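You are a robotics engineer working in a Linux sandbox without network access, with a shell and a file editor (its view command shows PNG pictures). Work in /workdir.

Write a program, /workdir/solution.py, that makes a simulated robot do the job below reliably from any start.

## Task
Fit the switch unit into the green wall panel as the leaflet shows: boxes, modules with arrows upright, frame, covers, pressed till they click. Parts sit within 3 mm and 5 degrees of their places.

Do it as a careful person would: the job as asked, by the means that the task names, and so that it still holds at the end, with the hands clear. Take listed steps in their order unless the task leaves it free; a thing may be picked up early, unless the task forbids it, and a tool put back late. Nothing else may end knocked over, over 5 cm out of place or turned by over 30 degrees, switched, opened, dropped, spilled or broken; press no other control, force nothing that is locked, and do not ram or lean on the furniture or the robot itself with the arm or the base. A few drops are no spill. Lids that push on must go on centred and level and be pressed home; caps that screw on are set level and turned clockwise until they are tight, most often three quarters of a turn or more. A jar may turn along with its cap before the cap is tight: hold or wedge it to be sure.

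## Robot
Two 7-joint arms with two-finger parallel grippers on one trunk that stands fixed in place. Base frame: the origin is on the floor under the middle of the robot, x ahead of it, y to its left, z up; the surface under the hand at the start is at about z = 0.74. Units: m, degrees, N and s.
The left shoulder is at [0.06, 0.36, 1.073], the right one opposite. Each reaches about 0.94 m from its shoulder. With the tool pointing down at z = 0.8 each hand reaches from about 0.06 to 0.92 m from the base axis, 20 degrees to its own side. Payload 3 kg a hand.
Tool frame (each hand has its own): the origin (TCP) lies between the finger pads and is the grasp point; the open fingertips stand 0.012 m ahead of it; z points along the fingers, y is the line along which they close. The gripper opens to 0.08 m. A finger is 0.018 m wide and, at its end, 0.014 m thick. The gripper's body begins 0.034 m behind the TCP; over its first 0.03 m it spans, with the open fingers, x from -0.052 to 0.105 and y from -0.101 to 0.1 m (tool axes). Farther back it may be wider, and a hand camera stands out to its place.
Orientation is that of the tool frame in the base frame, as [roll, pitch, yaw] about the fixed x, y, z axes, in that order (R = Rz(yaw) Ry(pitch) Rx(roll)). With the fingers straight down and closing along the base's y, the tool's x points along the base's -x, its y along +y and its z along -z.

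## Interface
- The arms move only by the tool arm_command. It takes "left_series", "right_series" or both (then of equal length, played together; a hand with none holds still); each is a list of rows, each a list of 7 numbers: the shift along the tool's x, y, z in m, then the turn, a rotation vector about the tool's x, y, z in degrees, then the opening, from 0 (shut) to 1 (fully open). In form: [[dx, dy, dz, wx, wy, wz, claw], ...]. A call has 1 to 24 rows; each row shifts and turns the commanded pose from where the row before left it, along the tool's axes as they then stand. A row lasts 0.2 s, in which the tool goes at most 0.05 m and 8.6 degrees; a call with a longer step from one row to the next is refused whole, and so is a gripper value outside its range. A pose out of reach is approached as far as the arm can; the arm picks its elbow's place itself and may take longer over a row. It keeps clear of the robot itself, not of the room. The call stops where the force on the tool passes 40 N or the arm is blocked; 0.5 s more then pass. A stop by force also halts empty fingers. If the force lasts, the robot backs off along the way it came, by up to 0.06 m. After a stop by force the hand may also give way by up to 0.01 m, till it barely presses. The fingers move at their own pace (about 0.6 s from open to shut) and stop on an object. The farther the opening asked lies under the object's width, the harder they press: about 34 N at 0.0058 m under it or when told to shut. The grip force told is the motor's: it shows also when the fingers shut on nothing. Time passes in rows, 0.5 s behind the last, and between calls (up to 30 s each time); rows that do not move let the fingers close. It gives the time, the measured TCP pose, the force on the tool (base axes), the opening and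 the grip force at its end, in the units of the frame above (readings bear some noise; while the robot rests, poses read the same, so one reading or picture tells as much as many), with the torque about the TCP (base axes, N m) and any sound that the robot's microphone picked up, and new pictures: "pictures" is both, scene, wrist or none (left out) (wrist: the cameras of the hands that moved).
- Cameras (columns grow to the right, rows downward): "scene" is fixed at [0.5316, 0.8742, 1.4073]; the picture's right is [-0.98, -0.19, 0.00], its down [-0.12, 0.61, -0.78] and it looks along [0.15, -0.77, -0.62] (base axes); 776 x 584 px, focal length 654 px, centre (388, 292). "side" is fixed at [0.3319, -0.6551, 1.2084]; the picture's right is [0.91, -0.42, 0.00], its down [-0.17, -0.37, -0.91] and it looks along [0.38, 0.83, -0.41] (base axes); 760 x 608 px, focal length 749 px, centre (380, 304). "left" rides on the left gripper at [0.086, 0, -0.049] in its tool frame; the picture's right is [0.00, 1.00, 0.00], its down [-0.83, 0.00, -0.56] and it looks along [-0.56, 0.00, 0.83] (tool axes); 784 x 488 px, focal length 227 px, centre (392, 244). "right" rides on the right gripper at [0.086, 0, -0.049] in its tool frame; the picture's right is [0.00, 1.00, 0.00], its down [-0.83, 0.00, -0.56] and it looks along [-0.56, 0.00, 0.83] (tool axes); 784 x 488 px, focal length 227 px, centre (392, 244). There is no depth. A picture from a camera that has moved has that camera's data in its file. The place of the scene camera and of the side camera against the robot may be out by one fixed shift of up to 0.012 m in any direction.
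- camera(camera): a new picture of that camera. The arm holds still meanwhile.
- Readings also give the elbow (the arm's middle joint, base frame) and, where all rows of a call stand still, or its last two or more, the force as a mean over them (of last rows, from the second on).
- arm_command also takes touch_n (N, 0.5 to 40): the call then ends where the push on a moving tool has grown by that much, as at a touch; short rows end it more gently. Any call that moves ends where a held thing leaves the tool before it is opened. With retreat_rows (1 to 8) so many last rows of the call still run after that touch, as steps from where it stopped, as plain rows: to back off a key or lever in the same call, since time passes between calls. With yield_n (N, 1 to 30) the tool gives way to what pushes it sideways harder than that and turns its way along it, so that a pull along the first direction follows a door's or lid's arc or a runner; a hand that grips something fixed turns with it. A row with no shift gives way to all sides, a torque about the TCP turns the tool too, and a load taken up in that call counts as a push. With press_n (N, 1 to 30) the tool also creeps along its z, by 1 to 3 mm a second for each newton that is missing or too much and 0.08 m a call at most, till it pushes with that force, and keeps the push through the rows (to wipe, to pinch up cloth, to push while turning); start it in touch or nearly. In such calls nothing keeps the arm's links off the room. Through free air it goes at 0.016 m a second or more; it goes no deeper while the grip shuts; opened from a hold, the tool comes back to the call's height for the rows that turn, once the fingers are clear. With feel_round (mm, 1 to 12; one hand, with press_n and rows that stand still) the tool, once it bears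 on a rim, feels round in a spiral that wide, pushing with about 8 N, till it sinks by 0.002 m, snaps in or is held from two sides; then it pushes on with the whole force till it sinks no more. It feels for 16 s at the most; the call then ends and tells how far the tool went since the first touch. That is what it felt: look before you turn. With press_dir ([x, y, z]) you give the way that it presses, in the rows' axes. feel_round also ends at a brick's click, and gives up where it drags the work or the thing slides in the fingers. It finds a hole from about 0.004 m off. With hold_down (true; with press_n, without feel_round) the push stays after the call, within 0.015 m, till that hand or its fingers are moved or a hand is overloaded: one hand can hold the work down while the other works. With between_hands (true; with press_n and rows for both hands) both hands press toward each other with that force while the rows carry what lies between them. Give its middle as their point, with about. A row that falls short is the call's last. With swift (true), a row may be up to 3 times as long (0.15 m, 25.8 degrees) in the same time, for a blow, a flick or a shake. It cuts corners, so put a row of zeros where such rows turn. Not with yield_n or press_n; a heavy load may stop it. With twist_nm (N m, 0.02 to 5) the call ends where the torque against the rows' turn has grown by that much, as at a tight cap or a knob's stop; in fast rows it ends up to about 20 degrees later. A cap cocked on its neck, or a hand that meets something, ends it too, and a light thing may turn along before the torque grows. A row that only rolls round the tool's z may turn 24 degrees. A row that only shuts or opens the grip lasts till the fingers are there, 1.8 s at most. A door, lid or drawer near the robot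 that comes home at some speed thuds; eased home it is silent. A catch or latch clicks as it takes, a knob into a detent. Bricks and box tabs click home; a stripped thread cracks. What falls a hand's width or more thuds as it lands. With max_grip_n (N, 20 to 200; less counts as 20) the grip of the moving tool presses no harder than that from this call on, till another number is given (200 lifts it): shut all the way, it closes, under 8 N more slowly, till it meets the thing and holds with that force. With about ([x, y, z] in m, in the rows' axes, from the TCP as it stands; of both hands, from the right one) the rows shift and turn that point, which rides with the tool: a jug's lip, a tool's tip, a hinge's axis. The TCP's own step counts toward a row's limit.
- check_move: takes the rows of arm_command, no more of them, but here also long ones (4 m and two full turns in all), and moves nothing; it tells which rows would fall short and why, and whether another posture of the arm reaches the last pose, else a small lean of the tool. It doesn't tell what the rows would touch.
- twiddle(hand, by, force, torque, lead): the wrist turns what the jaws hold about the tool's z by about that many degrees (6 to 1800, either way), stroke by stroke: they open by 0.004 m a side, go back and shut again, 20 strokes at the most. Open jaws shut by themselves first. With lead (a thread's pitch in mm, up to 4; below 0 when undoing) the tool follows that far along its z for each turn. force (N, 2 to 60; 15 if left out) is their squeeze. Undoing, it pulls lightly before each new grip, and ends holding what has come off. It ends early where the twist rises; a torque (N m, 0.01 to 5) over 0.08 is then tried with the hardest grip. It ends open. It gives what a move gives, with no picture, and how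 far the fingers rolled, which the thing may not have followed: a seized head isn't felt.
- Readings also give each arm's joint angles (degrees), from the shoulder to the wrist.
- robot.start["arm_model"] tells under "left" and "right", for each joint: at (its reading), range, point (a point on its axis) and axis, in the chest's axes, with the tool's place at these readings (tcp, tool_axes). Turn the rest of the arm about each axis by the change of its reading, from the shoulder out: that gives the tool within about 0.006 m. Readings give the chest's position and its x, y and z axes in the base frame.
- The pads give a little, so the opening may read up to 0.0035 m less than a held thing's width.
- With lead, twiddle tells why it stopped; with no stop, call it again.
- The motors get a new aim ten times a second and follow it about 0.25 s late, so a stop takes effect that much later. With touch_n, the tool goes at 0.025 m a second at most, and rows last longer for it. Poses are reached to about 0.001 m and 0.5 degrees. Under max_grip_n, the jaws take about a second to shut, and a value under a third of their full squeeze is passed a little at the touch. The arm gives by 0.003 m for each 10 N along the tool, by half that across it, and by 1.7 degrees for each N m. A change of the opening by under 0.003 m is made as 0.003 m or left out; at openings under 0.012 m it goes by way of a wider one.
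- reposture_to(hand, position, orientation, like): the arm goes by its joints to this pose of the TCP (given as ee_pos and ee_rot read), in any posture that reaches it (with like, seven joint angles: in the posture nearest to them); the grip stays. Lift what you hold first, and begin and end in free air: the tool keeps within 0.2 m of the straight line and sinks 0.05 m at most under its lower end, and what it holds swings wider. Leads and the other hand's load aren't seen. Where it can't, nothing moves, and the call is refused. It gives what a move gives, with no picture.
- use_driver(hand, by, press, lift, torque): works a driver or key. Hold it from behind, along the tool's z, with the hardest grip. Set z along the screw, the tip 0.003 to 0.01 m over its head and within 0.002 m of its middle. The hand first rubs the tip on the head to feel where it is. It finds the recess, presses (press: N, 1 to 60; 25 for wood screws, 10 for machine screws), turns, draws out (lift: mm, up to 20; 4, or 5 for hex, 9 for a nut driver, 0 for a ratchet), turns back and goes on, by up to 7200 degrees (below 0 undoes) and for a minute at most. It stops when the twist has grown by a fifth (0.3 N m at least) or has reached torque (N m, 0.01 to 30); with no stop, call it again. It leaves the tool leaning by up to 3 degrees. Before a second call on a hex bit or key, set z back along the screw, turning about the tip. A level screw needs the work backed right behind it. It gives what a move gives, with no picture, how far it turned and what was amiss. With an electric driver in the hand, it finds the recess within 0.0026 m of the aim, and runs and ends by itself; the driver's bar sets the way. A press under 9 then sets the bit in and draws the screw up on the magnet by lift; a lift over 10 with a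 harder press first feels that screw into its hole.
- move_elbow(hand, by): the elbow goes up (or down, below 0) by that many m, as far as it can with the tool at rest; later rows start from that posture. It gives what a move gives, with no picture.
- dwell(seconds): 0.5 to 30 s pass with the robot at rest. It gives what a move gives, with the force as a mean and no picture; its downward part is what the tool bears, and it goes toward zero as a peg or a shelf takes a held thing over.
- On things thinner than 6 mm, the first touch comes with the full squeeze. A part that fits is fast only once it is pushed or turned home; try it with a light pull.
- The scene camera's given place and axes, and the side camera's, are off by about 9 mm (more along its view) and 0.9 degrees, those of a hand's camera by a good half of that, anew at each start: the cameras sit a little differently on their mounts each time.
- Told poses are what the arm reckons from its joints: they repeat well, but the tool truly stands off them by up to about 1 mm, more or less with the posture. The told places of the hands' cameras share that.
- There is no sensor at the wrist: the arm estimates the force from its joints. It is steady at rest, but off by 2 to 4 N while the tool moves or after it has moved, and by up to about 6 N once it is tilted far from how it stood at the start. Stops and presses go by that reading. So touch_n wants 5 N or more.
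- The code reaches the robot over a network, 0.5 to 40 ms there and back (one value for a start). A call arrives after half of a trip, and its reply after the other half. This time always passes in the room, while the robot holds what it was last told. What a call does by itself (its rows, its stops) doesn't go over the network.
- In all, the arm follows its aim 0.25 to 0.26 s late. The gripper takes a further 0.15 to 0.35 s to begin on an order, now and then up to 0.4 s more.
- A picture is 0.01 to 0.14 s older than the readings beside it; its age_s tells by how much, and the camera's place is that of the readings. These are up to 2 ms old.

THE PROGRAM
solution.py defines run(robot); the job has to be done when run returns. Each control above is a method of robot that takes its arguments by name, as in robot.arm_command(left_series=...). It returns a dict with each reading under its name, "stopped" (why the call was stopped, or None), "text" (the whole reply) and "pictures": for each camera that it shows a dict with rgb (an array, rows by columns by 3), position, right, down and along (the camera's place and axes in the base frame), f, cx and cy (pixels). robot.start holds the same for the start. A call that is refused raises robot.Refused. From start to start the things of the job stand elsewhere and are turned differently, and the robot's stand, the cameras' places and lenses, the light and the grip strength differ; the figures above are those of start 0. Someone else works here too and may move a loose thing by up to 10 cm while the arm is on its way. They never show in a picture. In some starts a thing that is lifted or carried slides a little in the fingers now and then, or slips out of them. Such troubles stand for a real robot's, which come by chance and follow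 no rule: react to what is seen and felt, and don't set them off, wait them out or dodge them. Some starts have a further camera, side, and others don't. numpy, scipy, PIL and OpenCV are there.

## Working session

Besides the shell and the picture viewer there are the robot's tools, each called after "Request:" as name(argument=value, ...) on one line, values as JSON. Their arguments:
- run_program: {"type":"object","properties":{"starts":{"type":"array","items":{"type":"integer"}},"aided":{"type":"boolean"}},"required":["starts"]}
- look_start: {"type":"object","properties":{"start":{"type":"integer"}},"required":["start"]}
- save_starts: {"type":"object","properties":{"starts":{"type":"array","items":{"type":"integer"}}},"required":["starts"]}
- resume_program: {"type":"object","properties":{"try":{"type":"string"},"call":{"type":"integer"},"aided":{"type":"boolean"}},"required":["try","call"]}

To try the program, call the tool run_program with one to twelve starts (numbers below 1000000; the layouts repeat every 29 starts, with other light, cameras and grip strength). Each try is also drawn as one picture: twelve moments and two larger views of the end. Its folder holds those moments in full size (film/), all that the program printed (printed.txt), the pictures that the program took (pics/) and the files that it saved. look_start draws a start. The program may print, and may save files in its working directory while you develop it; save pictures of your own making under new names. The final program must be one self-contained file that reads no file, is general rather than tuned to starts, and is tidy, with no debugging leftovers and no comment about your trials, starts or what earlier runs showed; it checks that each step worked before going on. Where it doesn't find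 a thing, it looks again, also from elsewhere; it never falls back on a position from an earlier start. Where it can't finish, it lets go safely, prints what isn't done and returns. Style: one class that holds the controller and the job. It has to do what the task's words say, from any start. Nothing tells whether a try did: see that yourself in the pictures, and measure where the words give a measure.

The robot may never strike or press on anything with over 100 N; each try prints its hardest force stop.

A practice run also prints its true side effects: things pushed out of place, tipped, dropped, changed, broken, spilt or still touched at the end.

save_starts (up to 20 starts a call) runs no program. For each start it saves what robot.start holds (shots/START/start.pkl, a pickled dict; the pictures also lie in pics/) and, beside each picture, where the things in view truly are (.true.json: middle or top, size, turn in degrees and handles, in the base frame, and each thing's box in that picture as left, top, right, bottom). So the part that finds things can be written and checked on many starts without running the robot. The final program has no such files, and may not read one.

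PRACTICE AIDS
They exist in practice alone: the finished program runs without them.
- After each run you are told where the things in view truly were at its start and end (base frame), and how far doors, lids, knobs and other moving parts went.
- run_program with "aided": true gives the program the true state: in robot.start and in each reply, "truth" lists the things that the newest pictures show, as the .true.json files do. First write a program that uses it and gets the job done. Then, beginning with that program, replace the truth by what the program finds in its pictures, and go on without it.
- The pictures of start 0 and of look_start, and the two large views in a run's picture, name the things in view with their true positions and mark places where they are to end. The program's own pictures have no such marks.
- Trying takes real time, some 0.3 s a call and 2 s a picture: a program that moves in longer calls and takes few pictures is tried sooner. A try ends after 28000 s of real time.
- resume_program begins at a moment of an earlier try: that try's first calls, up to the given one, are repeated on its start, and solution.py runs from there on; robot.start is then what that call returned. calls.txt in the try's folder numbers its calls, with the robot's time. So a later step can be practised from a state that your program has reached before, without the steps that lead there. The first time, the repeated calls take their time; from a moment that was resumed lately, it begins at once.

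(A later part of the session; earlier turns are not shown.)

Request:
run_program(starts=[4109,4110,4111,4112,4113,4114,4115,4116,4117,4118,4119,4120])

```text
start 4109: the program ran to its end; ended at 476 s after 259 calls; force stops 0; side effects: none; picture: runs/075_start4109/film.png
truly, at the start (base frame, m): grey triple frame middle [0.75, 0.1, 0.764], turned -90.0 degrees; orange cavity box middle [0.575, 0.317, 0.775], turned -90.0 degrees; orange cavity box middle [0.692, 0.419, 0.775], turned -173.0 degrees; orange cavity box middle [0.68, 0.317, 0.775], turned -90.0 degrees; black switch module middle [0.555, -0.249, 0.772], turned -58.0 degrees; rocker cover middle [0.809, 0.398, 0.758], turned 3.0 degrees; blue dimmer module middle [0.724, -0.081, 0.772], turned 148.0 degrees; knob cover middle [0.764, -0.225, 0.764], turned 16.0 degrees; red socket module middle [0.496, -0.132, 0.766], turned 7.0 degrees; socket cover middle [0.786, 0.281, 0.761], turned 118.0 degrees; green wall panel middle [0.6, 0.1, 0.784], turned -90.0 degrees; switch kit board middle [0.66, 0.1, 0.75], turned -90.0 degrees
truly, at the end (base frame, m): grey triple frame middle [0.6, 0.1, 0.824], turned -90.0 degrees; orange cavity box middle [0.6, 0.171, 0.794], turned -92.0 degrees; orange cavity box middle [0.6, 0.1, 0.794], turned 152.0 degrees; orange cavity box middle [0.6, 0.029, 0.794], turned -120.0 degrees; black switch module middle [0.6, 0.171, 0.811], turned -90.0 degrees; rocker cover middle [0.6, 0.171, 0.83], turned -89.0 degrees; blue dimmer module middle [0.6, 0.1, 0.811], turned -90.0 degrees; knob cover middle [0.6, 0.1, 0.834], turned -1.0 degrees; red socket module middle [0.6, 0.029, 0.811], turned -89.0 degrees; socket cover middle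 [0.6, 0.029, 0.831], turned 91.0 degrees
Trying again: the socket cover has slipped out of the fingers.

start 4110: the program ran to its end; ended at 483 s after 285 calls; force stops 0; side effects: none; picture: runs/075_start4110/film.png
truly, at the start (base frame, m): grey triple frame middle [0.85, 0.0, 0.764], turned -90.0 degrees; orange cavity box middle [0.675, 0.217, 0.775], turned -90.0 degrees; orange cavity box middle [0.675, 0.32, 0.775], turned -90.0 degrees; orange cavity box middle [0.78, 0.217, 0.775], turned -90.0 degrees; black switch module middle [0.583, -0.168, 0.76], turned -74.0 degrees; rocker cover middle [0.825, 0.326, 0.761], turned 41.0 degrees; blue dimmer module middle [0.831, -0.175, 0.772], turned 36.0 degrees; knob cover middle [0.697, -0.221, 0.764], turned 114.0 degrees; red socket module middle [0.604, -0.341, 0.767], turned 99.0 degrees; socket cover middle [0.858, 0.219, 0.761], turned 87.0 degrees; green wall panel middle [0.7, 0.0, 0.784], turned -90.0 degrees; switch kit board middle [0.76, 0.0, 0.75], turned -90.0 degrees
truly, at the end (base frame, m): grey triple frame middle [0.7, 0.0, 0.824], turned -90.0 degrees; orange cavity box middle [0.7, -0.071, 0.794], turned -115.0 degrees; orange cavity box middle [0.7, 0.0, 0.794], turned -121.0 degrees; orange cavity box middle [0.7, 0.071, 0.794], turned -92.0 degrees; black switch module middle [0.7, 0.071, 0.811], turned -90.0 degrees; rocker cover middle [0.7, 0.071, 0.83], turned -91.0 degrees; blue dimmer module middle [0.7, 0.0, 0.811], turned -90.0 degrees; knob cover middle [0.7, 0.0, 0.834], turned 91.0 degrees; red socket module middle [0.7, -0.071, 0.811], turned -90.0 degrees; socket cover middle [0.7, -0.071, 0.831], turned 91.0 degrees

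start 4111: the program ran to its end; ended at 534 s after 299 calls; force stops 0; side effects: none; picture: runs/075_start4111/film.png
truly, at the start (base frame, m): grey triple frame middle [0.8, 0.05, 0.764], turned -90.0 degrees; orange cavity box middle [0.602, 0.258, 0.775], turned 81.0 degrees; orange cavity box middle [0.638, 0.356, 0.775], turned -106.0 degrees; orange cavity box middle [0.73, 0.267, 0.775], turned -90.0 degrees; black switch module middle [0.529, -0.093, 0.76], turned 90.0 degrees; rocker cover middle [0.774, 0.367, 0.761], turned 52.0 degrees; blue dimmer module middle [0.814, -0.128, 0.772], turned -144.0 degrees; knob cover middle [0.709, -0.273, 0.764], turned 77.0 degrees; red socket module middle [0.625, -0.167, 0.772], turned -90.0 degrees; socket cover middle [0.831, 0.263, 0.761], turned 143.0 degrees; green wall panel middle [0.65, 0.05, 0.784], turned -90.0 degrees; switch kit board middle [0.71, 0.05, 0.75], turned -90.0 degrees
truly, at the end (base frame, m): grey triple frame middle [0.651, 0.05, 0.824], turned -90.0 degrees; orange cavity box middle [0.651, -0.021, 0.794], turned 49.0 degrees; orange cavity box middle [0.651, 0.05, 0.794], turned -139.0 degrees; orange cavity box middle [0.651, 0.121, 0.794], turned -96.0 degrees; black switch module middle [0.651, 0.121, 0.811], turned -90.0 degrees; rocker cover middle [0.651, 0.121, 0.83], turned -90.0 degrees; blue dimmer module middle [0.651, 0.05, 0.811], turned -90.0 degrees; knob cover middle [0.651, 0.05, 0.834], turned 90.0 degrees; red socket module middle [0.651, -0.021, 0.811], turned -90.0 degrees; socket cover middle [0.651, -0.021, 0.831], turned 90.0 degrees
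Trying again: the right hand was stopped: stopped in row 4 (right hand): the held thing left the tool; the commanded pose is now the measured one.
Trying again: the right hand was stopped: stopped in row 3 (right hand): the held thing left the tool; the commanded pose is now the measured one.

start 4112: the program ran to its end; ended at 465 s after 264 calls; force stops 0; side effects: none; picture: runs/075_start4112/film.png
truly, at the start (base frame, m): grey triple frame middle [0.7, 0.05, 0.764], turned -90.0 degrees; orange cavity box middle [0.525, 0.267, 0.775], turned -90.0 degrees; orange cavity box middle [0.525, 0.37, 0.775], turned -90.0 degrees; orange cavity box middle [0.63, 0.267, 0.775], turned -90.0 degrees; black switch module middle [0.439, -0.291, 0.76], turned 112.0 degrees; rocker cover middle [0.74, 0.322, 0.761], turned -16.0 degrees; blue dimmer module middle [0.736, -0.17, 0.772], turned -65.0 degrees; knob cover middle [0.687, -0.278, 0.764], turned -131.0 degrees; red socket module middle [0.428, -0.116, 0.76], turned 164.0 degrees; socket cover middle [0.715, 0.22, 0.761], turned -90.0 degrees; green wall panel middle [0.55, 0.05, 0.784], turned -90.0 degrees; switch kit board middle [0.61, 0.05, 0.75], turned -90.0 degrees
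truly, at the end (base frame, m): grey triple frame middle [0.551, 0.05, 0.824], turned -90.0 degrees; orange cavity box middle [0.551, -0.021, 0.794], turned -123.0 degrees; orange cavity box middle [0.551, 0.05, 0.794], turned -117.0 degrees; orange cavity box middle [0.551, 0.121, 0.794], turned -95.0 degrees; black switch module middle [0.551, 0.121, 0.811], turned -90.0 degrees; rocker cover middle [0.551, 0.121, 0.83], turned -90.0 degrees; blue dimmer module middle [0.551, 0.05, 0.811], turned -90.0 degrees; knob cover middle [0.551, 0.05, 0.834], turned -89.0 degrees; red socket module middle [0.551, -0.021, 0.811], turned -90.0 degrees; socket cover middle [0.551, -0.021, 0.831], turned -90.0 degrees

start 4113: the program ran to its end; ended at 457 s after 261 calls; force stops 0; side effects: none; picture: runs/075_start4113/film.png
truly, at the start (base frame, m): grey triple frame middle [0.7, 0.1, 0.764], turned -90.0 degrees; orange cavity box middle [0.525, 0.317, 0.775], turned -90.0 degrees; orange cavity box middle [0.525, 0.42, 0.775], turned -90.0 degrees; orange cavity box middle [0.659, 0.301, 0.775], turned 0.0 degrees; black switch module middle [0.431, -0.23, 0.76], turned -139.0 degrees; rocker cover middle [0.745, 0.415, 0.761], turned 89.0 degrees; blue dimmer module middle [0.694, -0.072, 0.772], turned 17.0 degrees; knob cover middle [0.663, -0.22, 0.764], turned 145.0 degrees; red socket module middle [0.525, -0.117, 0.772], turned -90.0 degrees; socket cover middle [0.761, 0.27, 0.759], turned 105.0 degrees; green wall panel middle [0.55, 0.1, 0.784], turned -90.0 degrees; switch kit board middle [0.61, 0.1, 0.75], turned -90.0 degrees; switch unit leaflet middle [0.925, 0.134, 0.873], turned -92.0 degrees
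truly, at the end (base frame, m): grey triple frame middle [0.551, 0.1, 0.824], turned -90.0 degrees; orange cavity box middle [0.55, 0.029, 0.794], turned -119.0 degrees; orange cavity box middle [0.55, 0.1, 0.794], turned -125.0 degrees; orange cavity box middle [0.55, 0.171, 0.794], turned -25.0 degrees; black switch module middle [0.55, 0.171, 0.811], turned -90.0 degrees; rocker cover middle [0.55, 0.171, 0.83], turned -91.0 degrees; blue dimmer module middle [0.55, 0.1, 0.811], turned -90.0 degrees; knob cover middle [0.55, 0.1, 0.834], turned -179.0 degrees; red socket module middle [0.55, 0.029, 0.811], turned -90.0 degrees; socket cover middle [0.55, 0.029, 0.831], turned 90.0 degrees
truly, parts that move: white mailer tuck flap turns from 90 (shut) to 0 (open) degrees: -0 at the start, -0 to -0 on the way, -0 at the end

start 4114: the program ran to its end; ended at 496 s after 270 calls; force stops 0; side effects: none; picture: runs/075_start4114/film.png
truly, at the start (base frame, m): grey triple frame middle [0.8, 0.15, 0.764], turned -90.0 degrees; orange cavity box middle [0.625, 0.367, 0.775], turned -90.0 degrees; orange cavity box middle [0.741, 0.467, 0.775], turned -4.0 degrees; orange cavity box middle [0.73, 0.367, 0.775], turned -90.0 degrees; black switch module middle [0.62, -0.185, 0.772], turned -157.0 degrees; rocker cover middle [0.866, 0.448, 0.757], turned 100.0 degrees; blue dimmer module middle [0.825, -0.086, 0.772], turned 86.0 degrees; knob cover middle [0.716, -0.212, 0.764], turned 60.0 degrees; red socket module middle [0.541, -0.045, 0.76], turned 177.0 degrees; socket cover middle [0.831, 0.321, 0.761], turned 127.0 degrees; green wall panel middle [0.65, 0.15, 0.784], turned -90.0 degrees; switch kit board middle [0.71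, 0.15, 0.75], turned -90.0 degrees
truly, at the end (base frame, m): grey triple frame middle [0.651, 0.149, 0.824], turned -90.0 degrees; orange cavity box middle [0.651, 0.15, 0.794], turned -115.0 degrees; orange cavity box middle [0.651, 0.079, 0.794], turned -37.0 degrees; orange cavity box middle [0.651, 0.221, 0.794], turned -96.0 degrees; black switch module middle [0.651, 0.221, 0.811], turned -90.0 degrees; rocker cover middle [0.651, 0.221, 0.83], turned -90.0 degrees; blue dimmer module middle [0.651, 0.15, 0.811], turned -90.0 degrees; knob cover middle [0.651, 0.15, 0.834], turned 90.0 degrees; red socket module middle [0.651, 0.079, 0.811], turned -90.0 degrees; socket cover middle [0.651, 0.079, 0.831], turned 90.0 degrees

start 4115: the program ran to its end; ended at 879 s after 227 calls; force stops 0; side effects: none; picture: runs/075_start4115/film.png
truly, at the start (base frame, m): grey triple frame middle [0.75, 0.05, 0.764], turned -90.0 degrees; orange cavity box middle [0.575, 0.267, 0.775], turned -90.0 degrees; orange cavity box middle [0.575, 0.37, 0.775], turned -90.0 degrees; orange cavity box middle [0.68, 0.267, 0.775], turned -90.0 degrees; black switch module middle [0.477, -0.278, 0.76], turned -95.0 degrees; rocker cover middle [0.774, 0.352, 0.761], turned 162.0 degrees; blue dimmer module middle [0.73, -0.161, 0.772], turned 2.0 degrees; knob cover middle [0.762, -0.285, 0.764], turned 41.0 degrees; red socket module middle [0.527, -0.175, 0.772], turned -98.0 degrees; socket cover middle [0.778, 0.259, 0.761], turned -160.0 degrees; green wall panel middle [0.6, 0.05, 0.784], turned -90.0 degrees; switch kit board middle [0.66, 0.05, 0.75], turned -90.0 degrees
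truly, at the end (base frame, m): grey triple frame middle [0.756, 0.05, 0.764], turned -84.0 degrees; orange cavity box middle [0.6, -0.021, 0.794], turned -125.0 degrees; orange cavity box middle [0.6, 0.121, 0.794], turned -115.0 degrees; orange cavity box middle [0.6, 0.05, 0.794], turned -118.0 degrees; black switch module middle [0.6, 0.121, 0.811], turned -90.0 degrees; rocker cover middle [0.774, 0.352, 0.761], turned 162.0 degrees; blue dimmer module middle [0.69, -0.043, 0.783], turned -121.0 degrees; knob cover middle [0.762, -0.285, 0.764], turned 41.0 degrees; red socket module middle [0.6, -0.021, 0.811], turned -90.0 degrees; socket cover middle [0.778, 0.259, 0.761], turned -160.0 degrees
Trying again: the right hand was stopped: stopped in row 12 (right hand): the held thing left the tool; the commanded pose is now the measured one.
Trying again: there is no way to take the fallen module.
Trying again: there is no way to take the fallen module.
Trying again: there is no way to take the fallen module.
Trying again: there is no way to take the fallen module.
Trying again: there is no way to take the fallen module.
Trying again: the fingers met something beside the dimmer module.
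Trying again: there is no way to take the fallen module.
Trying again: there is no way to take the fallen module.
Trying again: there is no way to take the fallen module.
Stopped: the dimmer module could not be fitted. Not done: dimmer module, frame, socket cover, rocker cover, knob cover.

start 4116: the program ran to its end; ended at 490 s after 270 calls; force stops 0; side effects: none; picture: runs/075_start4116/film.png
truly, at the start (base frame, m): grey triple frame middle [0.8, 0.05, 0.764], turned -90.0 degrees; orange cavity box middle [0.603, 0.319, 0.775], turned -76.0 degrees; orange cavity box middle [0.847, 0.363, 0.775], turned -84.0 degrees; orange cavity box middle [0.73, 0.267, 0.775], turned -90.0 degrees; black switch module middle [0.555, -0.284, 0.767], turned 137.0 degrees; rocker cover middle [0.753, 0.37, 0.761], turned -170.0 degrees; blue dimmer module middle [0.747, -0.167, 0.772], turned -120.0 degrees; knob cover middle [0.802, -0.287, 0.764], turned 23.0 degrees; red socket module middle [0.557, -0.166, 0.768], turned -81.0 degrees; socket cover middle [0.857, 0.237, 0.76], turned -136.0 degrees; green wall panel middle [0.65, 0.05, 0.784], turned -90.0 degrees; switch kit board middle [0.71, 0.05, 0.75], turned -90.0 degrees
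truly, at the end (base frame, m): grey triple frame middle [0.651, 0.05, 0.824], turned -90.0 degrees; orange cavity box middle [0.651, 0.05, 0.794], turned -101.0 degrees; orange cavity box middle [0.65, -0.021, 0.794], turned -110.0 degrees; orange cavity box middle [0.651, 0.121, 0.794], turned -95.0 degrees; black switch module middle [0.651, 0.121, 0.811], turned -90.0 degrees; rocker cover middle [0.651, 0.121, 0.83], turned -88.0 degrees; blue dimmer module middle [0.651, 0.05, 0.811], turned -90.0 degrees; knob cover middle [0.651, 0.05, 0.834], turned 90.0 degrees; red socket module middle [0.65, -0.021, 0.811], turned -90.0 degrees; socket cover middle [0.65, -0.021, 0.831], turned -90.0 degrees
truly, parts that move: white mailer left front ear turns from 90 (shut) to 0 (open) degrees: -0 at the start, -0 to -0 on the way, -0 at the end; white mailer front wall turns from 90 (shut) to 0 (open) degrees: 0 at the start, 0 to 0 on the way, 0 at the end; white mailer right front ear turns from 90 (shut) to 0 (open) degrees: -0 at the start, -0 to -0 on the way, -0 at the end

start 4117: the program ran to its end; ended at 473 s after 265 calls; force stops 0; side effects: none; picture: runs/075_start4117/film.png
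truly, at the start (base frame, m): grey triple frame middle [0.75, 0.0, 0.764], turned -90.0 degrees; orange cavity box middle [0.575, 0.217, 0.775], turned -90.0 degrees; orange cavity box middle [0.779, 0.291, 0.775], turned 29.0 degrees; orange cavity box middle [0.68, 0.217, 0.775], turned -90.0 degrees; black switch module middle [0.575, -0.32, 0.772], turned -90.0 degrees; rocker cover middle [0.619, 0.309, 0.761], turned -1.0 degrees; blue dimmer module middle [0.68, -0.217, 0.772], turned -90.0 degrees; knob cover middle [0.676, -0.364, 0.764], turned 16.0 degrees; red socket module middle [0.482, -0.302, 0.76], turned 12.0 degrees; socket cover middle [0.806, 0.19, 0.76], turned 30.0 degrees; green wall panel middle [0.6, 0.0, 0.784], turned -90.0 degrees; switch kit board middle [0.66, 0.0, 0.75], turned -90.0 degrees
truly, at the end (base frame, m): grey triple frame middle [0.6, 0.0, 0.824], turned -90.0 degrees; orange cavity box middle [0.6, 0.071, 0.794], turned -96.0 degrees; orange cavity box middle [0.6, 0.0, 0.794], turned -2.0 degrees; orange cavity box middle [0.6, -0.071, 0.794], turned -118.0 degrees; black switch module middle [0.6, 0.071, 0.811], turned -90.0 degrees; rocker cover middle [0.6, 0.071, 0.83], turned -90.0 degrees; blue dimmer module middle [0.6, 0.0, 0.811], turned -90.0 degrees; knob cover middle [0.6, 0.0, 0.834], turned 90.0 degrees; red socket module middle [0.6, -0.071, 0.811], turned -90.0 degrees; socket cover middle [0.6, -0.071, 0.831], turned 90.0 degrees
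Trying again: the right hand was stopped: stopped in row 17 (right hand): the held thing left the tool; the commanded pose is now the measured one.

start 4118: the program ran to its end; ended at 479 s after 284 calls; force stops 0; side effects: none; picture: runs/075_start4118/film.png
truly, at the start (base frame, m): grey triple frame middle [0.8, 0.15, 0.764], turned -90.0 degrees; orange cavity box middle [0.625, 0.367, 0.775], turned -90.0 degrees; orange cavity box middle [0.625, 0.47, 0.775], turned -90.0 degrees; orange cavity box middle [0.73, 0.367, 0.775], turned -90.0 degrees; black switch module middle [0.609, -0.202, 0.772], turned -23.0 degrees; rocker cover middle [0.714, 0.467, 0.761], turned 44.0 degrees; blue dimmer module middle [0.822, -0.08, 0.772], turned -157.0 degrees; knob cover middle [0.815, -0.207, 0.764], turned 23.0 degrees; red socket module middle [0.586, -0.067, 0.772], turned 38.0 degrees; socket cover middle [0.815, 0.32, 0.761], turned -90.0 degrees; green wall panel middle [0.65, 0.15, 0.784], turned -90.0 degrees; switch kit board middle [0.71, 0.15, 0.75], turned -90.0 degrees
truly, at the end (base frame, m): grey triple frame middle [0.651, 0.15, 0.824], turned -90.0 degrees; orange cavity box middle [0.65, 0.079, 0.794], turned -119.0 degrees; orange cavity box middle [0.65, 0.15, 0.794], turned -121.0 degrees; orange cavity box middle [0.65, 0.221, 0.794], turned -95.0 degrees; black switch module middle [0.65, 0.221, 0.811], turned -90.0 degrees; rocker cover middle [0.65, 0.221, 0.83], turned -90.0 degrees; blue dimmer module middle [0.65, 0.15, 0.811], turned -90.0 degrees; knob cover middle [0.65, 0.15, 0.834], turned 90.0 degrees; red socket module middle [0.65, 0.079, 0.811], turned -90.0 degrees; socket cover middle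 [0.65, 0.079, 0.831], turned -90.0 degrees

start 4119: the program ran to its end; ended at 529 s after 341 calls; force stops 1, the hardest at 65 N; side effects: none; picture: runs/075_start4119/film.png
truly, at the start (base frame, m): grey triple frame middle [0.7, 0.0, 0.764], turned -90.0 degrees; orange cavity box middle [0.508, 0.22, 0.775], turned -63.0 degrees; orange cavity box middle [0.525, 0.32, 0.775], turned -90.0 degrees; orange cavity box middle [0.63, 0.217, 0.775], turned -90.0 degrees; black switch module middle [0.503, -0.303, 0.772], turned 16.0 degrees; rocker cover middle [0.717, 0.323, 0.761], turned 15.0 degrees; blue dimmer module middle [0.699, -0.21, 0.772], turned -92.0 degrees; knob cover middle [0.696, -0.332, 0.764], turned -33.0 degrees; red socket module middle [0.426, -0.199, 0.76], turned -100.0 degrees; socket cover middle [0.739, 0.182, 0.761], turned -57.0 degrees; green wall panel middle [0.55, 0.0, 0.784], turned -90.0 degrees; switch kit board middle [0.61, 0.0, 0.75], turned -90.0 degrees
truly, at the end (base frame, m): grey triple frame middle [0.55, 0.0, 0.824], turned -90.0 degrees; orange cavity box middle [0.551, 0.071, 0.794], turned -68.0 degrees; orange cavity box middle [0.551, 0.0, 0.794], turned -123.0 degrees; orange cavity box middle [0.551, -0.071, 0.794], turned -119.0 degrees; black switch module middle [0.551, 0.071, 0.811], turned -89.0 degrees; rocker cover middle [0.551, 0.071, 0.83], turned -90.0 degrees; blue dimmer module middle [0.551, 0.0, 0.811], turned -90.0 degrees; knob cover middle [0.551, 0.0, 0.834], turned 0.0 degrees; red socket module middle [0.551, -0.071, 0.81], turned -90.0 degrees; socket cover middle [0.551, -0.071, 0.831], turned -90.0 degrees

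start 4120: the program ran to its end; ended at 499 s after 277 calls; force stops 0; side effects: none; picture: runs/075_start4120/film.png
truly, at the start (base frame, m): grey triple frame middle [0.75, 0.0, 0.764], turned -90.0 degrees; orange cavity box middle [0.575, 0.217, 0.775], turned -90.0 degrees; orange cavity box middle [0.575, 0.32, 0.775], turned -90.0 degrees; orange cavity box middle [0.68, 0.217, 0.775], turned -90.0 degrees; black switch module middle [0.478, -0.218, 0.76], turned -30.0 degrees; rocker cover middle [0.772, 0.322, 0.761], turned -116.0 degrees; blue dimmer module middle [0.769, -0.233, 0.772], turned 165.0 degrees; knob cover middle [0.718, -0.322, 0.764], turned -180.0 degrees; red socket module middle [0.575, -0.217, 0.772], turned -90.0 degrees; socket cover middle [0.765, 0.17, 0.761], turned -90.0 degrees; green wall panel middle [0.6, 0.0, 0.784], turned -90.0 degrees; switch kit board middle [0.66, 0.0, 0.75], turned -90.0 degrees
truly, at the end (base frame, m): grey triple frame middle [0.6, 0.0, 0.824], turned -90.0 degrees; orange cavity box middle [0.601, -0.071, 0.794], turned -116.0 degrees; orange cavity box middle [0.601, 0.071, 0.794], turned -122.0 degrees; orange cavity box middle [0.601, 0.0, 0.794], turned -116.0 degrees; black switch module middle [0.601, 0.071, 0.811], turned -90.0 degrees; rocker cover middle [0.601, 0.071, 0.83], turned -92.0 degrees; blue dimmer module middle [0.601, 0.0, 0.811], turned -90.0 degrees; knob cover middle [0.601, 0.0, 0.834], turned 179.0 degrees; red socket module middle [0.601, -0.071, 0.811], turned -90.0 degrees; socket cover middle [0.601, -0.071, 0.831], turned -90.0 degrees
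```

View /workdir/runs/075_start4115/film.png

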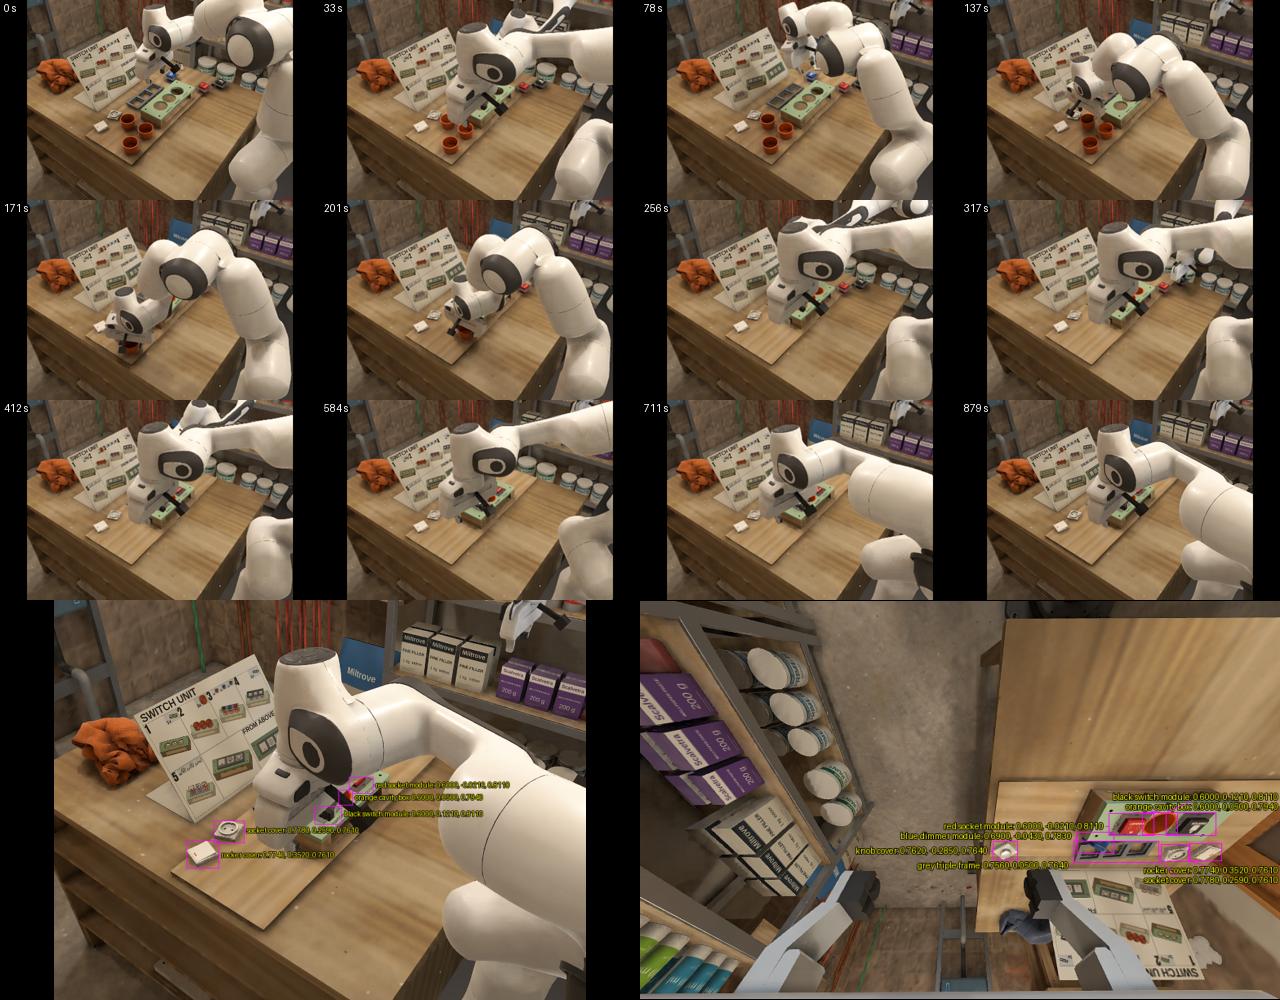

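```bash
cd /workdir; ls runs/075_start4115 runs/075_start4115/pics | head -150 | tr '\n' ' '; echo; sed -n '95,230p' runs/075_start4115/calls.txt | cut -c1-170 | head -140
```

```text
runs/075_start4115: calls.txt film film.png pics printed.txt solution.py  runs/075_start4115/pics: 000_left.json 000_left.png 000_right.json 000_right.png 000_scene.json 000_scene.png 000_side.json 000_side.png 001_right.json 001_right.png 003_right.json 003_right.png 005_right.json 005_right.png 006_right.json 006_right.png 007_right.json 007_right.png 009_right.json 009_right.png 010_right.json 010_right.png 014_right.json 014_right.png 015_left.json 015_left.png 020_left.json 020_left.png 021_left.json 021_left.png 023_left.json 023_left.png 024_left.json 024_left.png 026_left.json 026_left.png 027_left.json 027_left.png 031_left.json 031_left.png 032_left.json 032_left.png 038_left.json 038_left.png 040_left.json 040_left.png 048_left.json 048_left.png 057_left.json 057_left.png 059_left.json 059_left.png 065_left.json 065_left.png 066_left.json 066_left.png 074_left.json 074_left.png 083_left.json 083_left.png 085_left.json 085_left.png 091_left.json 091_left.png 092_left.json 092_left.png 100_left.json 100_left.png 108_left.json 108_left.png 112_right.json 112_right.png 118_right.json 118_right.png 122_right.json 122_right.png 123_right.json 123_right.png 125_right.json 125_right.png 128_right.json 128_right.png 132_right.json 132_right.png 134_right.json 134_right.png 140_right.json 140_right.png 141_right.json 141_right.png 147_right.json 147_right.png 160_right.json 160_right.png 162_right.json 162_right.png 167_right.json 167_right.png 169_right.json 169_right.png 175_right.json 175_right.png 186_right.json 186_right.png 189_right.json 189_right.png 191_right.json 191_right.png 195_right.json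 195_right.png 196_right.json 196_right.png 198_right.json 198_right.png 202_right.json 202_right.png 203_right.json 203_right.png 205_right.json 205_right.png 209_right.json 209_right.png 210_right.json 210_right.png 212_right.json 212_right.png 217_left.json 217_left.png 219_left.json 219_left.png 223_right.json 223_right.png 225_right.json 225_right.png 229_left.json 229_left.png 231_left.json 231_left.png 235_left.json 235_left.png 236_left.json 
95 237.7 s arm_command
96 238.6 s arm_command
97 241.6 s arm_command
98 242.8 s arm_command
99 244.1 s arm_command
100 245.7 s arm_command
101 247.4 s arm_command
102 255.6 s arm_command
103 264.0 s arm_command
104 269.4 s arm_command
105 270.4 s arm_command
106 300.6 s arm_command
107 306.0 s arm_command
108 306.9 s arm_command
109 308.6 s arm_command
110 311.8 s arm_command
111 313.1 s arm_command
112 314.5 s arm_command
113 316.3 s arm_command
114 317.3 s arm_command
115 321.2 s arm_command
116 322.7 s arm_command
117 323.6 s arm_command
118 324.3 s arm_command
119 325.1 s arm_command
120 326.0 s arm_command
121 327.7 s arm_command
122 328.6 s arm_command
123 329.6 s arm_command
124 330.4 s arm_command
125 331.1 s arm_command
126 331.9 s arm_command
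127 333.2 s arm_command
128 333.9 s arm_command
129 334.6 s arm_command
130 335.4 s arm_command
131 336.1 s arm_command
132 336.9 s arm_command
133 338.2 s arm_command
134 339.6 s arm_command
135 341.0 s arm_command
136 344.2 s arm_command
137 345.8 s arm_command
138 347.1 s arm_command
139 348.9 s arm_command
140 349.9 s arm_command
141 352.3 s arm_command
142 353.8 s arm_command
143 354.8 s arm_command
144 355.5 s arm_command
145 356.3 s arm_command
146 357.0 s arm_command
147 358.7 s arm_command
148 359.7 s arm_command
149 360.6 s arm_command
150 361.4 s arm_command
151 362.1 s arm_command
152 362.8 s arm_command
153 363.8 s arm_command
154 364.5 s arm_command
155 365.3 s arm_command
156 366.0 s arm_command
157 366.7 s arm_command
158 368.1 s arm_command
159 369.4 s arm_command
160 371.0 s arm_command
161 374.8 s arm_command
162 380.2 s arm_command
163 381.1 s arm_command
164 412.4 s arm_command
165 417.8 s arm_command
166 418.7 s arm_command
167 427.7 s arm_command
168 433.1 s arm_command
169 434.1 s arm_command
170 465.4 s arm_command
171 470.8 s arm_command
172 471.8 s arm_command
173 479.3 s arm_command
174 484.7 s arm_command
175 485.6 s arm_command
176 516.3 s arm_command
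177 521.7 s arm_command
178 522.6 s arm_command
179 531.0 s arm_command
180 536.4 s arm_command
181 537.4 s arm_command
182 551.4 s arm_command
183 556.8 s arm_command
184 558.0 s arm_command
185 560.5 s arm_command
186 565.9 s arm_command
187 566.9 s arm_command
188 584.0 s arm_command
189 585.1 s arm_command
190 589.0 s arm_command
191 594.4 s arm_command
192 595.4 s arm_command
193 630.6 s arm_command
194 631.8 s arm_command
195 635.3 s arm_command
196 640.7 s arm_command
197 641.7 s arm_command
198 672.1 s arm_command
199 677.5 s arm_command
200 678.4 s arm_command
201 686.8 s arm_command
202 692.3 s arm_command
203 693.3 s arm_command
204 711.3 s arm_command
205 712.4 s arm_command
206 715.2 s arm_command
207 720.7 s arm_command
208 721.7 s arm_command
209 736.6 s arm_command
210 738.0 s arm_command
211 740.4 s arm_command
212 741.8 s arm_command
213 747.1 s arm_command
214 772.6 s arm_command
215 773.9 s arm_command
216 782.3 s arm_command
217 787.7 s arm_command
218 788.6 s arm_command
219 818.8 s arm_command
220 824.1 s arm_command
221 825.0 s arm_command
222 835.1 s arm_command
223 840.5 s arm_command
224 841.5 s arm_command
225 872.2 s arm_command
226 877.6 s arm_command
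227 878.7 s arm_command
```

```bash
cd /workdir && grep -n -i "force\|stopp" runs/075_start4119/calls.txt | cut -c1-260 | head -30; wc -l src/*; grep -n "def " src/*.py | cut -c1-140
```

```text
  319 src/1_head.py
  158 src/2_motion.py
  320 src/3_vision.py
  159 src/4_survey.py
  136 src/5_plan.py
  307 src/6_job.py
  113 src/7_run.py
 1512 total
src/1_head.py:19:def shift(x=0.0, y=0.0, z=0.0):
src/1_head.py:25:def turn(x=0.0, y=0.0, z=0.0):
src/1_head.py:32:def twist(vector):
src/1_head.py:36:def untwist(pose):
src/1_head.py:40:def apply(pose, points):
src/1_head.py:45:def angle(a, b):
src/1_head.py:49:def wrap(degrees):
src/1_head.py:53:def heading(pose):
src/1_head.py:58:def level(pose):
src/1_head.py:62:def best_of(results):
src/1_head.py:67:def grid(xs, ys, zs):
src/1_head.py:71:def outline(corners, z, step=4.5):
src/1_head.py:80:def rectangle(a, b, z, x=0.0, y=0.0, step=4.5):
src/1_head.py:84:def circle(radius, z, x=0.0, y=0.0):
src/1_head.py:89:def octagon(half, z):
src/1_head.py:94:def cuboid(low, high):
src/1_head.py:99:def prism(half, low, high, sides=4, bevel=None):
src/1_head.py:109:def move_edges(pose, edges):
src/1_head.py:113:def move_solids(pose, solids):
src/1_head.py:118:def hidden(points, eye, solids):
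src/1_head.py:128:def gaps(points, solids):
src/1_head.py:134:def clearance(points, solids):
src/1_head.py:145:def shape(edges, solids, **facts):
src/1_head.py:161:def module_shape(*prints):
src/1_head.py:171:def cover_shape(edges, solids, high, turns):
src/1_head.py:178:def rocker_shape():
src/1_head.py:184:def frame_shape():
src/1_head.py:197:def leaflet_shape():
src/1_head.py:228:def tipped_shape(family, own, edges, **facts):
src/1_head.py:236:def fallen_shape(family, own, edges, **facts):
src/1_head.py:293:def stance(yaw=0.0, lean=0.0):
src/1_head.py:298:def meeting(hand, yaw, tilt, distance):
src/1_head.py:303:def lowest_edge(lean):
src/1_head.py:308:def fingers(opening):
src/2_motion.py:10:    def __init__(self, robot):
src/2_motion.py:26:    def tool(self, hand):
src/2_motion.py:31:    def opening(self, hand):
src/2_motion.py:34:    def force(self, hand):
src/2_motion.py:37:    def shoulder(self, hand):
src/2_motion.py:41:    def bearing(self, hand, pose):
src/2_motion.py:45:    def roll(self, hand, pose):
src/2_motion.py:50:    def slack(self, hand, pose):
src/2_motion.py:58:    def path(self, hand, start, goal, step=40.0):
src/2_motion.py:71:    def send(self, hand, poses, look=False, **options):
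src/2_motion.py:92:    def move(self, hand, *goals, step=40.0, look=False, **options):
src/2_motion.py:108:    def swing(self, hand, yaw, tilt, distance):
src/2_motion.py:119:    def toward(self, hand, goal):
src/2_motion.py:123:    def settle(self, hand, goal):
src/2_motion.py:131:    def feel(self, hand, goal):
src/2_motion.py:136:    def push(self, hand, limit):
src/2_motion.py:146:    def rise(self, hand, height, look=False):
src/2_motion.py:149:    def grip(self, hand, width):
src/2_motion.py:154:    def look(self, hand):
src/3_vision.py:3:    def keep_view(self, hand, picture):
src/3_vision.py:17:    def eye(self, view):
src/3_vision.py:20:    def project(self, view, points):
src/3_vision.py:28:    def sample(image, pixels, method=cv2.INTER_LINEAR):
src/3_vision.py:34:    def tones(self, view, points):
src/3_vision.py:39:    def in_hand(view):
src/3_vision.py:48:    def seen(self, view, points, solids=()):
src/3_vision.py:51:    def visible_edges(self, view, model, pose, others):
src/3_vision.py:55:    def normals(self, view, edges, poses):
src/3_vision.py:62:    def trace(self, view, edges, pose, reach):
src/3_vision.py:80:    def rates(self, view, pose, points, normal):
src/3_vision.py:88:    def fit(self, views, model, pose, spread=FREE, reaches=(5, 4, 3, 2, 2, 1.5), others=(), calibrate=False):
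src/3_vision.py:113:    def match(self, view, model, pose, others=()):
src/3_vision.py:122:    def lock_on(self, view, model, guess, spread, others=()):
src/3_vision.py:127:    def maps(self, view):
src/3_vision.py:145:    def fill(self, view, model, poses, others=()):
src/3_vision.py:156:    def search(self, view, model, guesses, offsets, others=()):
src/3_vision.py:172:    def score(self, view, model, pose, others=()):
src/3_vision.py:178:    def plan_view(self, view, family, z):
src/3_vision.py:188:    def blobs(self, view, family):
src/3_vision.py:198:    def fit_blob(self, view, kind, point):
src/3_vision.py:226:    def identify(self, view, kind, pose):
src/3_vision.py:228:        def face(spin, xs, ys, z):
src/3_vision.py:231:        def arrow(spin):
src/3_vision.py:238:        def mark(spin):
src/3_vision.py:241:        def holes(spin):
src/3_vision.py:242:            def darkest(spin):
src/3_vision.py:266:    def genuine(self, view, part):
src/3_vision.py:280:    def propped(self, view):
src/3_vision.py:293:    def candidates(self, view, family):
src/3_vision.py:309:    def detect(self, view, families):
src/4_survey.py:2:    def solids_of(self, part):
src/4_survey.py:5:    def fixed_solids(self):
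src/4_survey.py:9:    def spot_panel(self, view, doubt=24):
src/4_survey.py:36:    def gaze(self, hand, target, yaw, lean, distance):
src/4_survey.py:50:    def find_panel(self, hand):
src/4_survey.py:60:    def calibrate(self, hand):
src/4_survey.py:78:    def hand_eye(self, hand, seen):
src/4_survey.py:85:    def find_leaflet(self, views):
src/4_survey.py:99:    def shows(self, view, part, distance=400, slant=58):
src/4_survey.py:106:    def wanted(self):
src/4_survey.py:111:    def note(self, found):
src/4_survey.py:122:    def review(self, views, families=()):
src/4_survey.py:124:        def judge(part):
src/4_survey.py:140:    def survey(self, hand, families, x=0.0, y=250.0):
src/4_survey.py:147:    def locate(self, name):
src/5_plan.py:4:    def obstacles(self, but=None):
src/5_plan.py:8:    def free(self, hand, poses, margin):
src/5_plan.py:18:    def travel(self, hand, goal, look=False):
src/5_plan.py:30:    def park(self, hand):
src/5_plan.py:35:    def use(self, hand):
src/5_plan.py:40:    def room(self, pose, opening, solids):
src/5_plan.py:47:    def grasps(model):
src/5_plan.py:54:    def tip_height(grasp):
src/5_plan.py:57:    def drop(self, model, grasp):
src/5_plan.py:61:    def laying(self, model, spot, grasp):
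src/5_plan.py:69:    def options(self, part, seats, aside, skew):
src/5_plan.py:89:    def plans(self, part, seats, aside=False):
src/5_plan.py:107:    def approach(self, plan, solids):
src/5_plan.py:114:    def frame(self):
src/5_plan.py:117:    def seats(self, name, y):
src/5_plan.py:122:    def spots(self, name, but=None):
src/5_plan.py:130:    def rests(self, part):
src/6_job.py:4:    def unit(self):
src/6_job.py:11:    def track_panel(self, view, others=()):
src/6_job.py:26:    def track_held(self, view):
src/6_job.py:43:    def holding(self):
src/6_job.py:46:    def in_seat(self, view, name, y):
src/6_job.py:68:    def choose(self, name, y, detour):
src/6_job.py:82:    def postpone(self):
src/6_job.py:87:    def confirm(self, part):
src/6_job.py:106:    def fetch(self, name, y, detour):
src/6_job.py:134:    def align(self, y, number, offset):
src/6_job.py:150:    def lower(self, y, number, nudge):
src/6_job.py:154:        def miss(height):
src/6_job.py:166:    def insert(self, plan, y):
src/6_job.py:189:    def release(self, hand):
src/6_job.py:195:    def put(self, pose):
src/6_job.py:201:    def lay_down(self, spot=None):
src/6_job.py:212:    def turn_over(self):
src/6_job.py:218:        def awkward(grasp):
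src/6_job.py:245:    def set_upright(self, plan):
src/6_job.py:256:    def press(self, part, limit, y=0.0):
src/6_job.py:279:    def wedged(self, part):
src/6_job.py:284:    def shove(self, frame):
src/7_run.py:4:    def bring(self, name, y):
src/7_run.py:23:    def finish(self, name, y):
src/7_run.py:44:    def recover(self):
src/7_run.py:60:    def fit_next(self):
src/7_run.py:80:    def secure(self):
src/7_run.py:94:    def work(self):
src/7_run.py:112:def run(robot):
```

```bash
cd /workdir && ls runs/075_start4115/pics/*.png | tail -48 | xargs -n1 basename | tr '\n' ' '; cat dev/sheet.py; cat src/5_plan.py
```

```text
108_left.png 112_right.png 118_right.png 122_right.png 123_right.png 125_right.png 128_right.png 132_right.png 134_right.png 140_right.png 141_right.png 147_right.png 160_right.png 162_right.png 167_right.png 169_right.png 175_right.png 186_right.png 189_right.png 191_right.png 195_right.png 196_right.png 198_right.png 202_right.png 203_right.png 205_right.png 209_right.png 210_right.png 212_right.png 217_left.png 219_left.png 223_right.png 225_right.png 229_left.png 231_left.png 235_left.png 236_left.png 238_left.png 242_right.png 244_right.png 245_right.png 249_right.png 252_right.png 253_right.png 255_right.png 259_right.png 260_right.png 262_right.png import sys,glob,os
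from PIL import Image, ImageDraw
run=glob.glob(f'/workdir/runs/{sys.argv[1]}')[0]; a,b=int(sys.argv[2]),int(sys.argv[3]); w=int(sys.argv[4]) if len(sys.argv)>4 else 260
fs=[f for f in sorted(glob.glob(run+'/pics/*.png')) if a<=int(os.path.basename(f)[:3])<=b and ('left' in f or 'right' in f)]
n=1600//w; h=int(w*0.75)
W=Image.new('RGB',(n*w,h*((len(fs)+n-1)//n)))
for i,f in enumerate(fs):
    im=Image.open(f).convert('RGB'); X,Y=im.size
    im=im.crop((X/2-Y*2/3,0,X/2+Y*2/3,Y)).resize((w,h),Image.LANCZOS); ImageDraw.Draw(im).text((2,2),os.path.basename(f)[:5],fill='yellow',stroke_width=1,stroke_fill='black')
    W.paste(im,((i%n)*w,(i//n)*h))
W.save('/workdir/view/'+(sys.argv[5] if len(sys.argv)>5 else 'a')+'.png'); print(len(fs))

    # ------------------------------------------------------------ planning

    def obstacles(self, but=None):
        loose = [solid for part in self.loose if part is not but for solid in self.solids_of(part)]
        return self.fixed_solids() + loose

    def free(self, hand, poses, margin):
        """Whether the hand, with what it holds, keeps a margin from everything at these poses."""
        points = [BODY, fingers(self.opening(hand))]
        if self.held:
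            model = self.held.model
            xs, ys = (np.linspace(-half, half, int(half / 12) + 2) for half in model.half)
            points.append(apply(inv(self.held.grasp), grid(xs, ys, [model.low, 0])))
        points = apply(np.array(poses), np.vstack(points))
        return clearance(points, self.obstacles()) > margin and points[..., 2].min() > self.table + 20 + margin

    def travel(self, hand, goal, look=False):
        """Go to a pose: up as far as the way needs, across and down."""
        start = self.aim[hand]
        for height, back in sorted(product(range(0, 330, 20), (0, 40, 90)), key=lambda way: way[0] + 2 * way[1]):
            floor = min(start[2, 3], goal[2, 3]) + height
            ends = [shift(z=max(floor - pose[2, 3], 0)) @ pose for pose in (start, goal)]
            corners = [ends[0], *(shift(-back) @ end for end in ends if back), ends[1]]
            poses = [pose for a, b in zip(corners, corners[1:]) for pose in [a, *self.path(hand, a, b, 12)]]
            if self.free(hand, poses, 9) and min(self.slack(hand, pose) for pose in poses[1:]) > -3:
                return self.move(hand, *corners, goal, look=look)
        raise Trouble(f"the {hand} hand has no free way")

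    def park(self, hand):
        if not self.parked[hand]:
            self.travel(hand, shift(PARK[0], PARK[1] * SIDE[hand], PARK[2]) @ DOWN)
            self.parked[hand] = True

    def use(self, hand):
        """Make room for a hand to work."""
        self.park(OTHER[hand])
        self.hand, self.parked[hand] = hand, False

    def room(self, pose, opening, solids):
        """The gap around the fingers at a pose, or around the hand's body less its margin, whichever is smaller."""
        body = apply(pose, BODY)
        around_body = min(clearance(body, solids) - 5, body[:, 2].min() - self.table - 25)
        return min(clearance(apply(pose, fingers(opening)), solids), around_body)

    @staticmethod
    def grasps(model):
        """The ways to hold a part: a key, the lean, and the tool's pose in the part's frame."""
        for (spin, y), lean in product(model.holds, model.leans):
            grasp = shift(y=y) @ stance(spin, lean)
            yield (spin, y), lean, shift(z=model.tip - (grasp @ lowest_edge(lean))[2, 3]) @ grasp

    @staticmethod
    def tip_height(grasp):
        return apply(grasp, grid([-9, 9], [0], [FINGERTIP]))[:, 2].min()

    def drop(self, model, grasp):
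        """How far over its seat a part is when the fingers that hold it can go no lower."""
        return max(0.0, model.landing - model.seat - self.tip_height(grasp))

    def laying(self, model, spot, grasp):
        """The tool's pose that lays a part on the table; a strong lean is eased to keep the hand's body off it."""
        pose = spot @ grasp
        lean = np.degrees(np.arcsin(pose[2, 0]))
        pose = pose @ turn(y=np.clip(lean, -12, 25) - lean)
        foot = apply(pose @ inv(grasp), rectangle(*model.half, min(model.low, model.tip), step=30)[:, :3])
        return shift(z=self.table - foot[:, 2].min()) @ pose

    def options(self, part, seats, aside, skew):
        """The ways within the arms' reach to pick a part up and bring it to one of the seats (or spots aside)."""
        on_rests = "frame" not in self.upset and 26 < part.pose[2, 3] - self.table < 34
        raised = part.name == "frame" and (on_rests or 32 < angle(part.pose[:3, 2], UP) < 73)
        model = RAISED_FRAME if raised else SHAPES[part.name]
        for hand, (key, lean, grasp) in product(HANDS, self.grasps(model)):
            take = shift(z=0.2 * abs(skew)) @ grasp @ turn(x=skew)
            hover = shift(z=model.high - model.tip + 22) @ take
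            pick = part.pose @ take
            slack = min(self.slack(hand, pose) for pose in (pick, part.pose @ hover, shift(z=70) @ pick))
            for number, seat in enumerate(seats if slack > 2 else []):
                place = self.laying(model, seat, grasp) if aside else seat @ shift(z=self.drop(model, grasp) + 2) @ grasp
                spare = min(slack, self.slack(hand, place), self.slack(hand, shift(z=40) @ place))
                cost = abs(lean) + 4 * abs(skew) + 0.3 * angle(-pick[:3, 2], UP) + 0.6 * max(0, 25 - spare)
                cost += 0.02 * abs(self.roll(hand, pick) - self.roll(hand, place)) + 2 * self.parked[hand]
                cost += 14 * self.tried[part.name, hand, key] + (30 if aside else 5 * max(0, abs(lean) - model.lean))
                if spare > 2 and max(angle(-pose[:3, 2], UP) for pose in (pick, place)) < 44:
                    yield Record(cost=cost, part=part, model=model, hand=hand, key=key, grasp=grasp, take=take,
                                 hover=hover, seat=number, place=place, spot=seat if aside else None)

    def plans(self, part, seats, aside=False):
        """The options that leave the hand room, easiest first.

        Where room is short a part is taken a little askew, since the closing jaws turn it square.
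        """
        solids, plans = self.obstacles(but=part), []
        for skew in (0, 7, -7):
            if plans and plans[0].cost < 4 * abs(skew):
                break
            for plan in sorted(self.options(part, seats, aside, skew), key=lambda option: option.cost):
                if plans and plan.cost > plans[0].cost:
                    break
                gap = self.approach(plan, solids)
                if gap > 0.5 and self.room(plan.place, plan.model.gapes[1], solids) > 0.5:
                    plan.cost += 2.5 * max(0, 9 - gap)
                    plans = sorted(plans + [plan], key=lambda option: option.cost)
        return plans

    def approach(self, plan, solids):
        """Choose how wide the fingers come down on a part; returns the gap that this leaves to other things."""
        poses = [plan.part.pose @ shift(z=z) @ plan.take for z in (0, 15, 30)]
        rooms = {gape: min(self.room(pose, gape, solids) for pose in poses) for gape in plan.model.gapes}
        plan.gape = max(rooms, key=lambda gape: min(rooms[gape], 4))
        return rooms[plan.gape]

    def frame(self):
        return next((part for part in self.fitted if part.name == "frame"), None)

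    def seats(self, name, y):
        """The poses in which a part is home at a place along the panel; the covers go by the frame."""
        base = self.frame().pose @ shift(z=-SHAPES["frame"].seat) if self.frame() else self.panel.pose
        return [base @ shift(0, y, SHAPES[name].seat) @ turn(z=spin) for spin in SHAPES[name].turns]

    def spots(self, name, but=None):
        """Poses on the free table in front of the panel where a part can be laid down."""
        model, solids = SHAPES[name], self.obstacles(but)
        for y, x in product(sorted(range(-220, 221, 55), key=abs), (-190, -240)):
            pose = shift(x, y, self.table - model.low - self.panel.pose[2, 3]) @ self.panel.pose
            if clearance(pose[None, :3, 3], solids) > max(model.half) + 45:
                yield from (pose @ turn(z=spin) for spin in range(0, 360, 45))

    def rests(self, part):
        """Poses on the table from which a part that lay on its side rocks upright; for an upturned one, where it lies."""
        model = SHAPES[part.name]
        if part.name.startswith("upturned"):
            return [part.pose]
        poses = [spot @ turn(y=35) @ inv(model.own) for spot in islice(self.spots(model.family, part), 32)]
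        return [shift(z=self.table - apply(pose, model.edges[:, :3])[:, 2].min()) @ pose for pose in poses]
```

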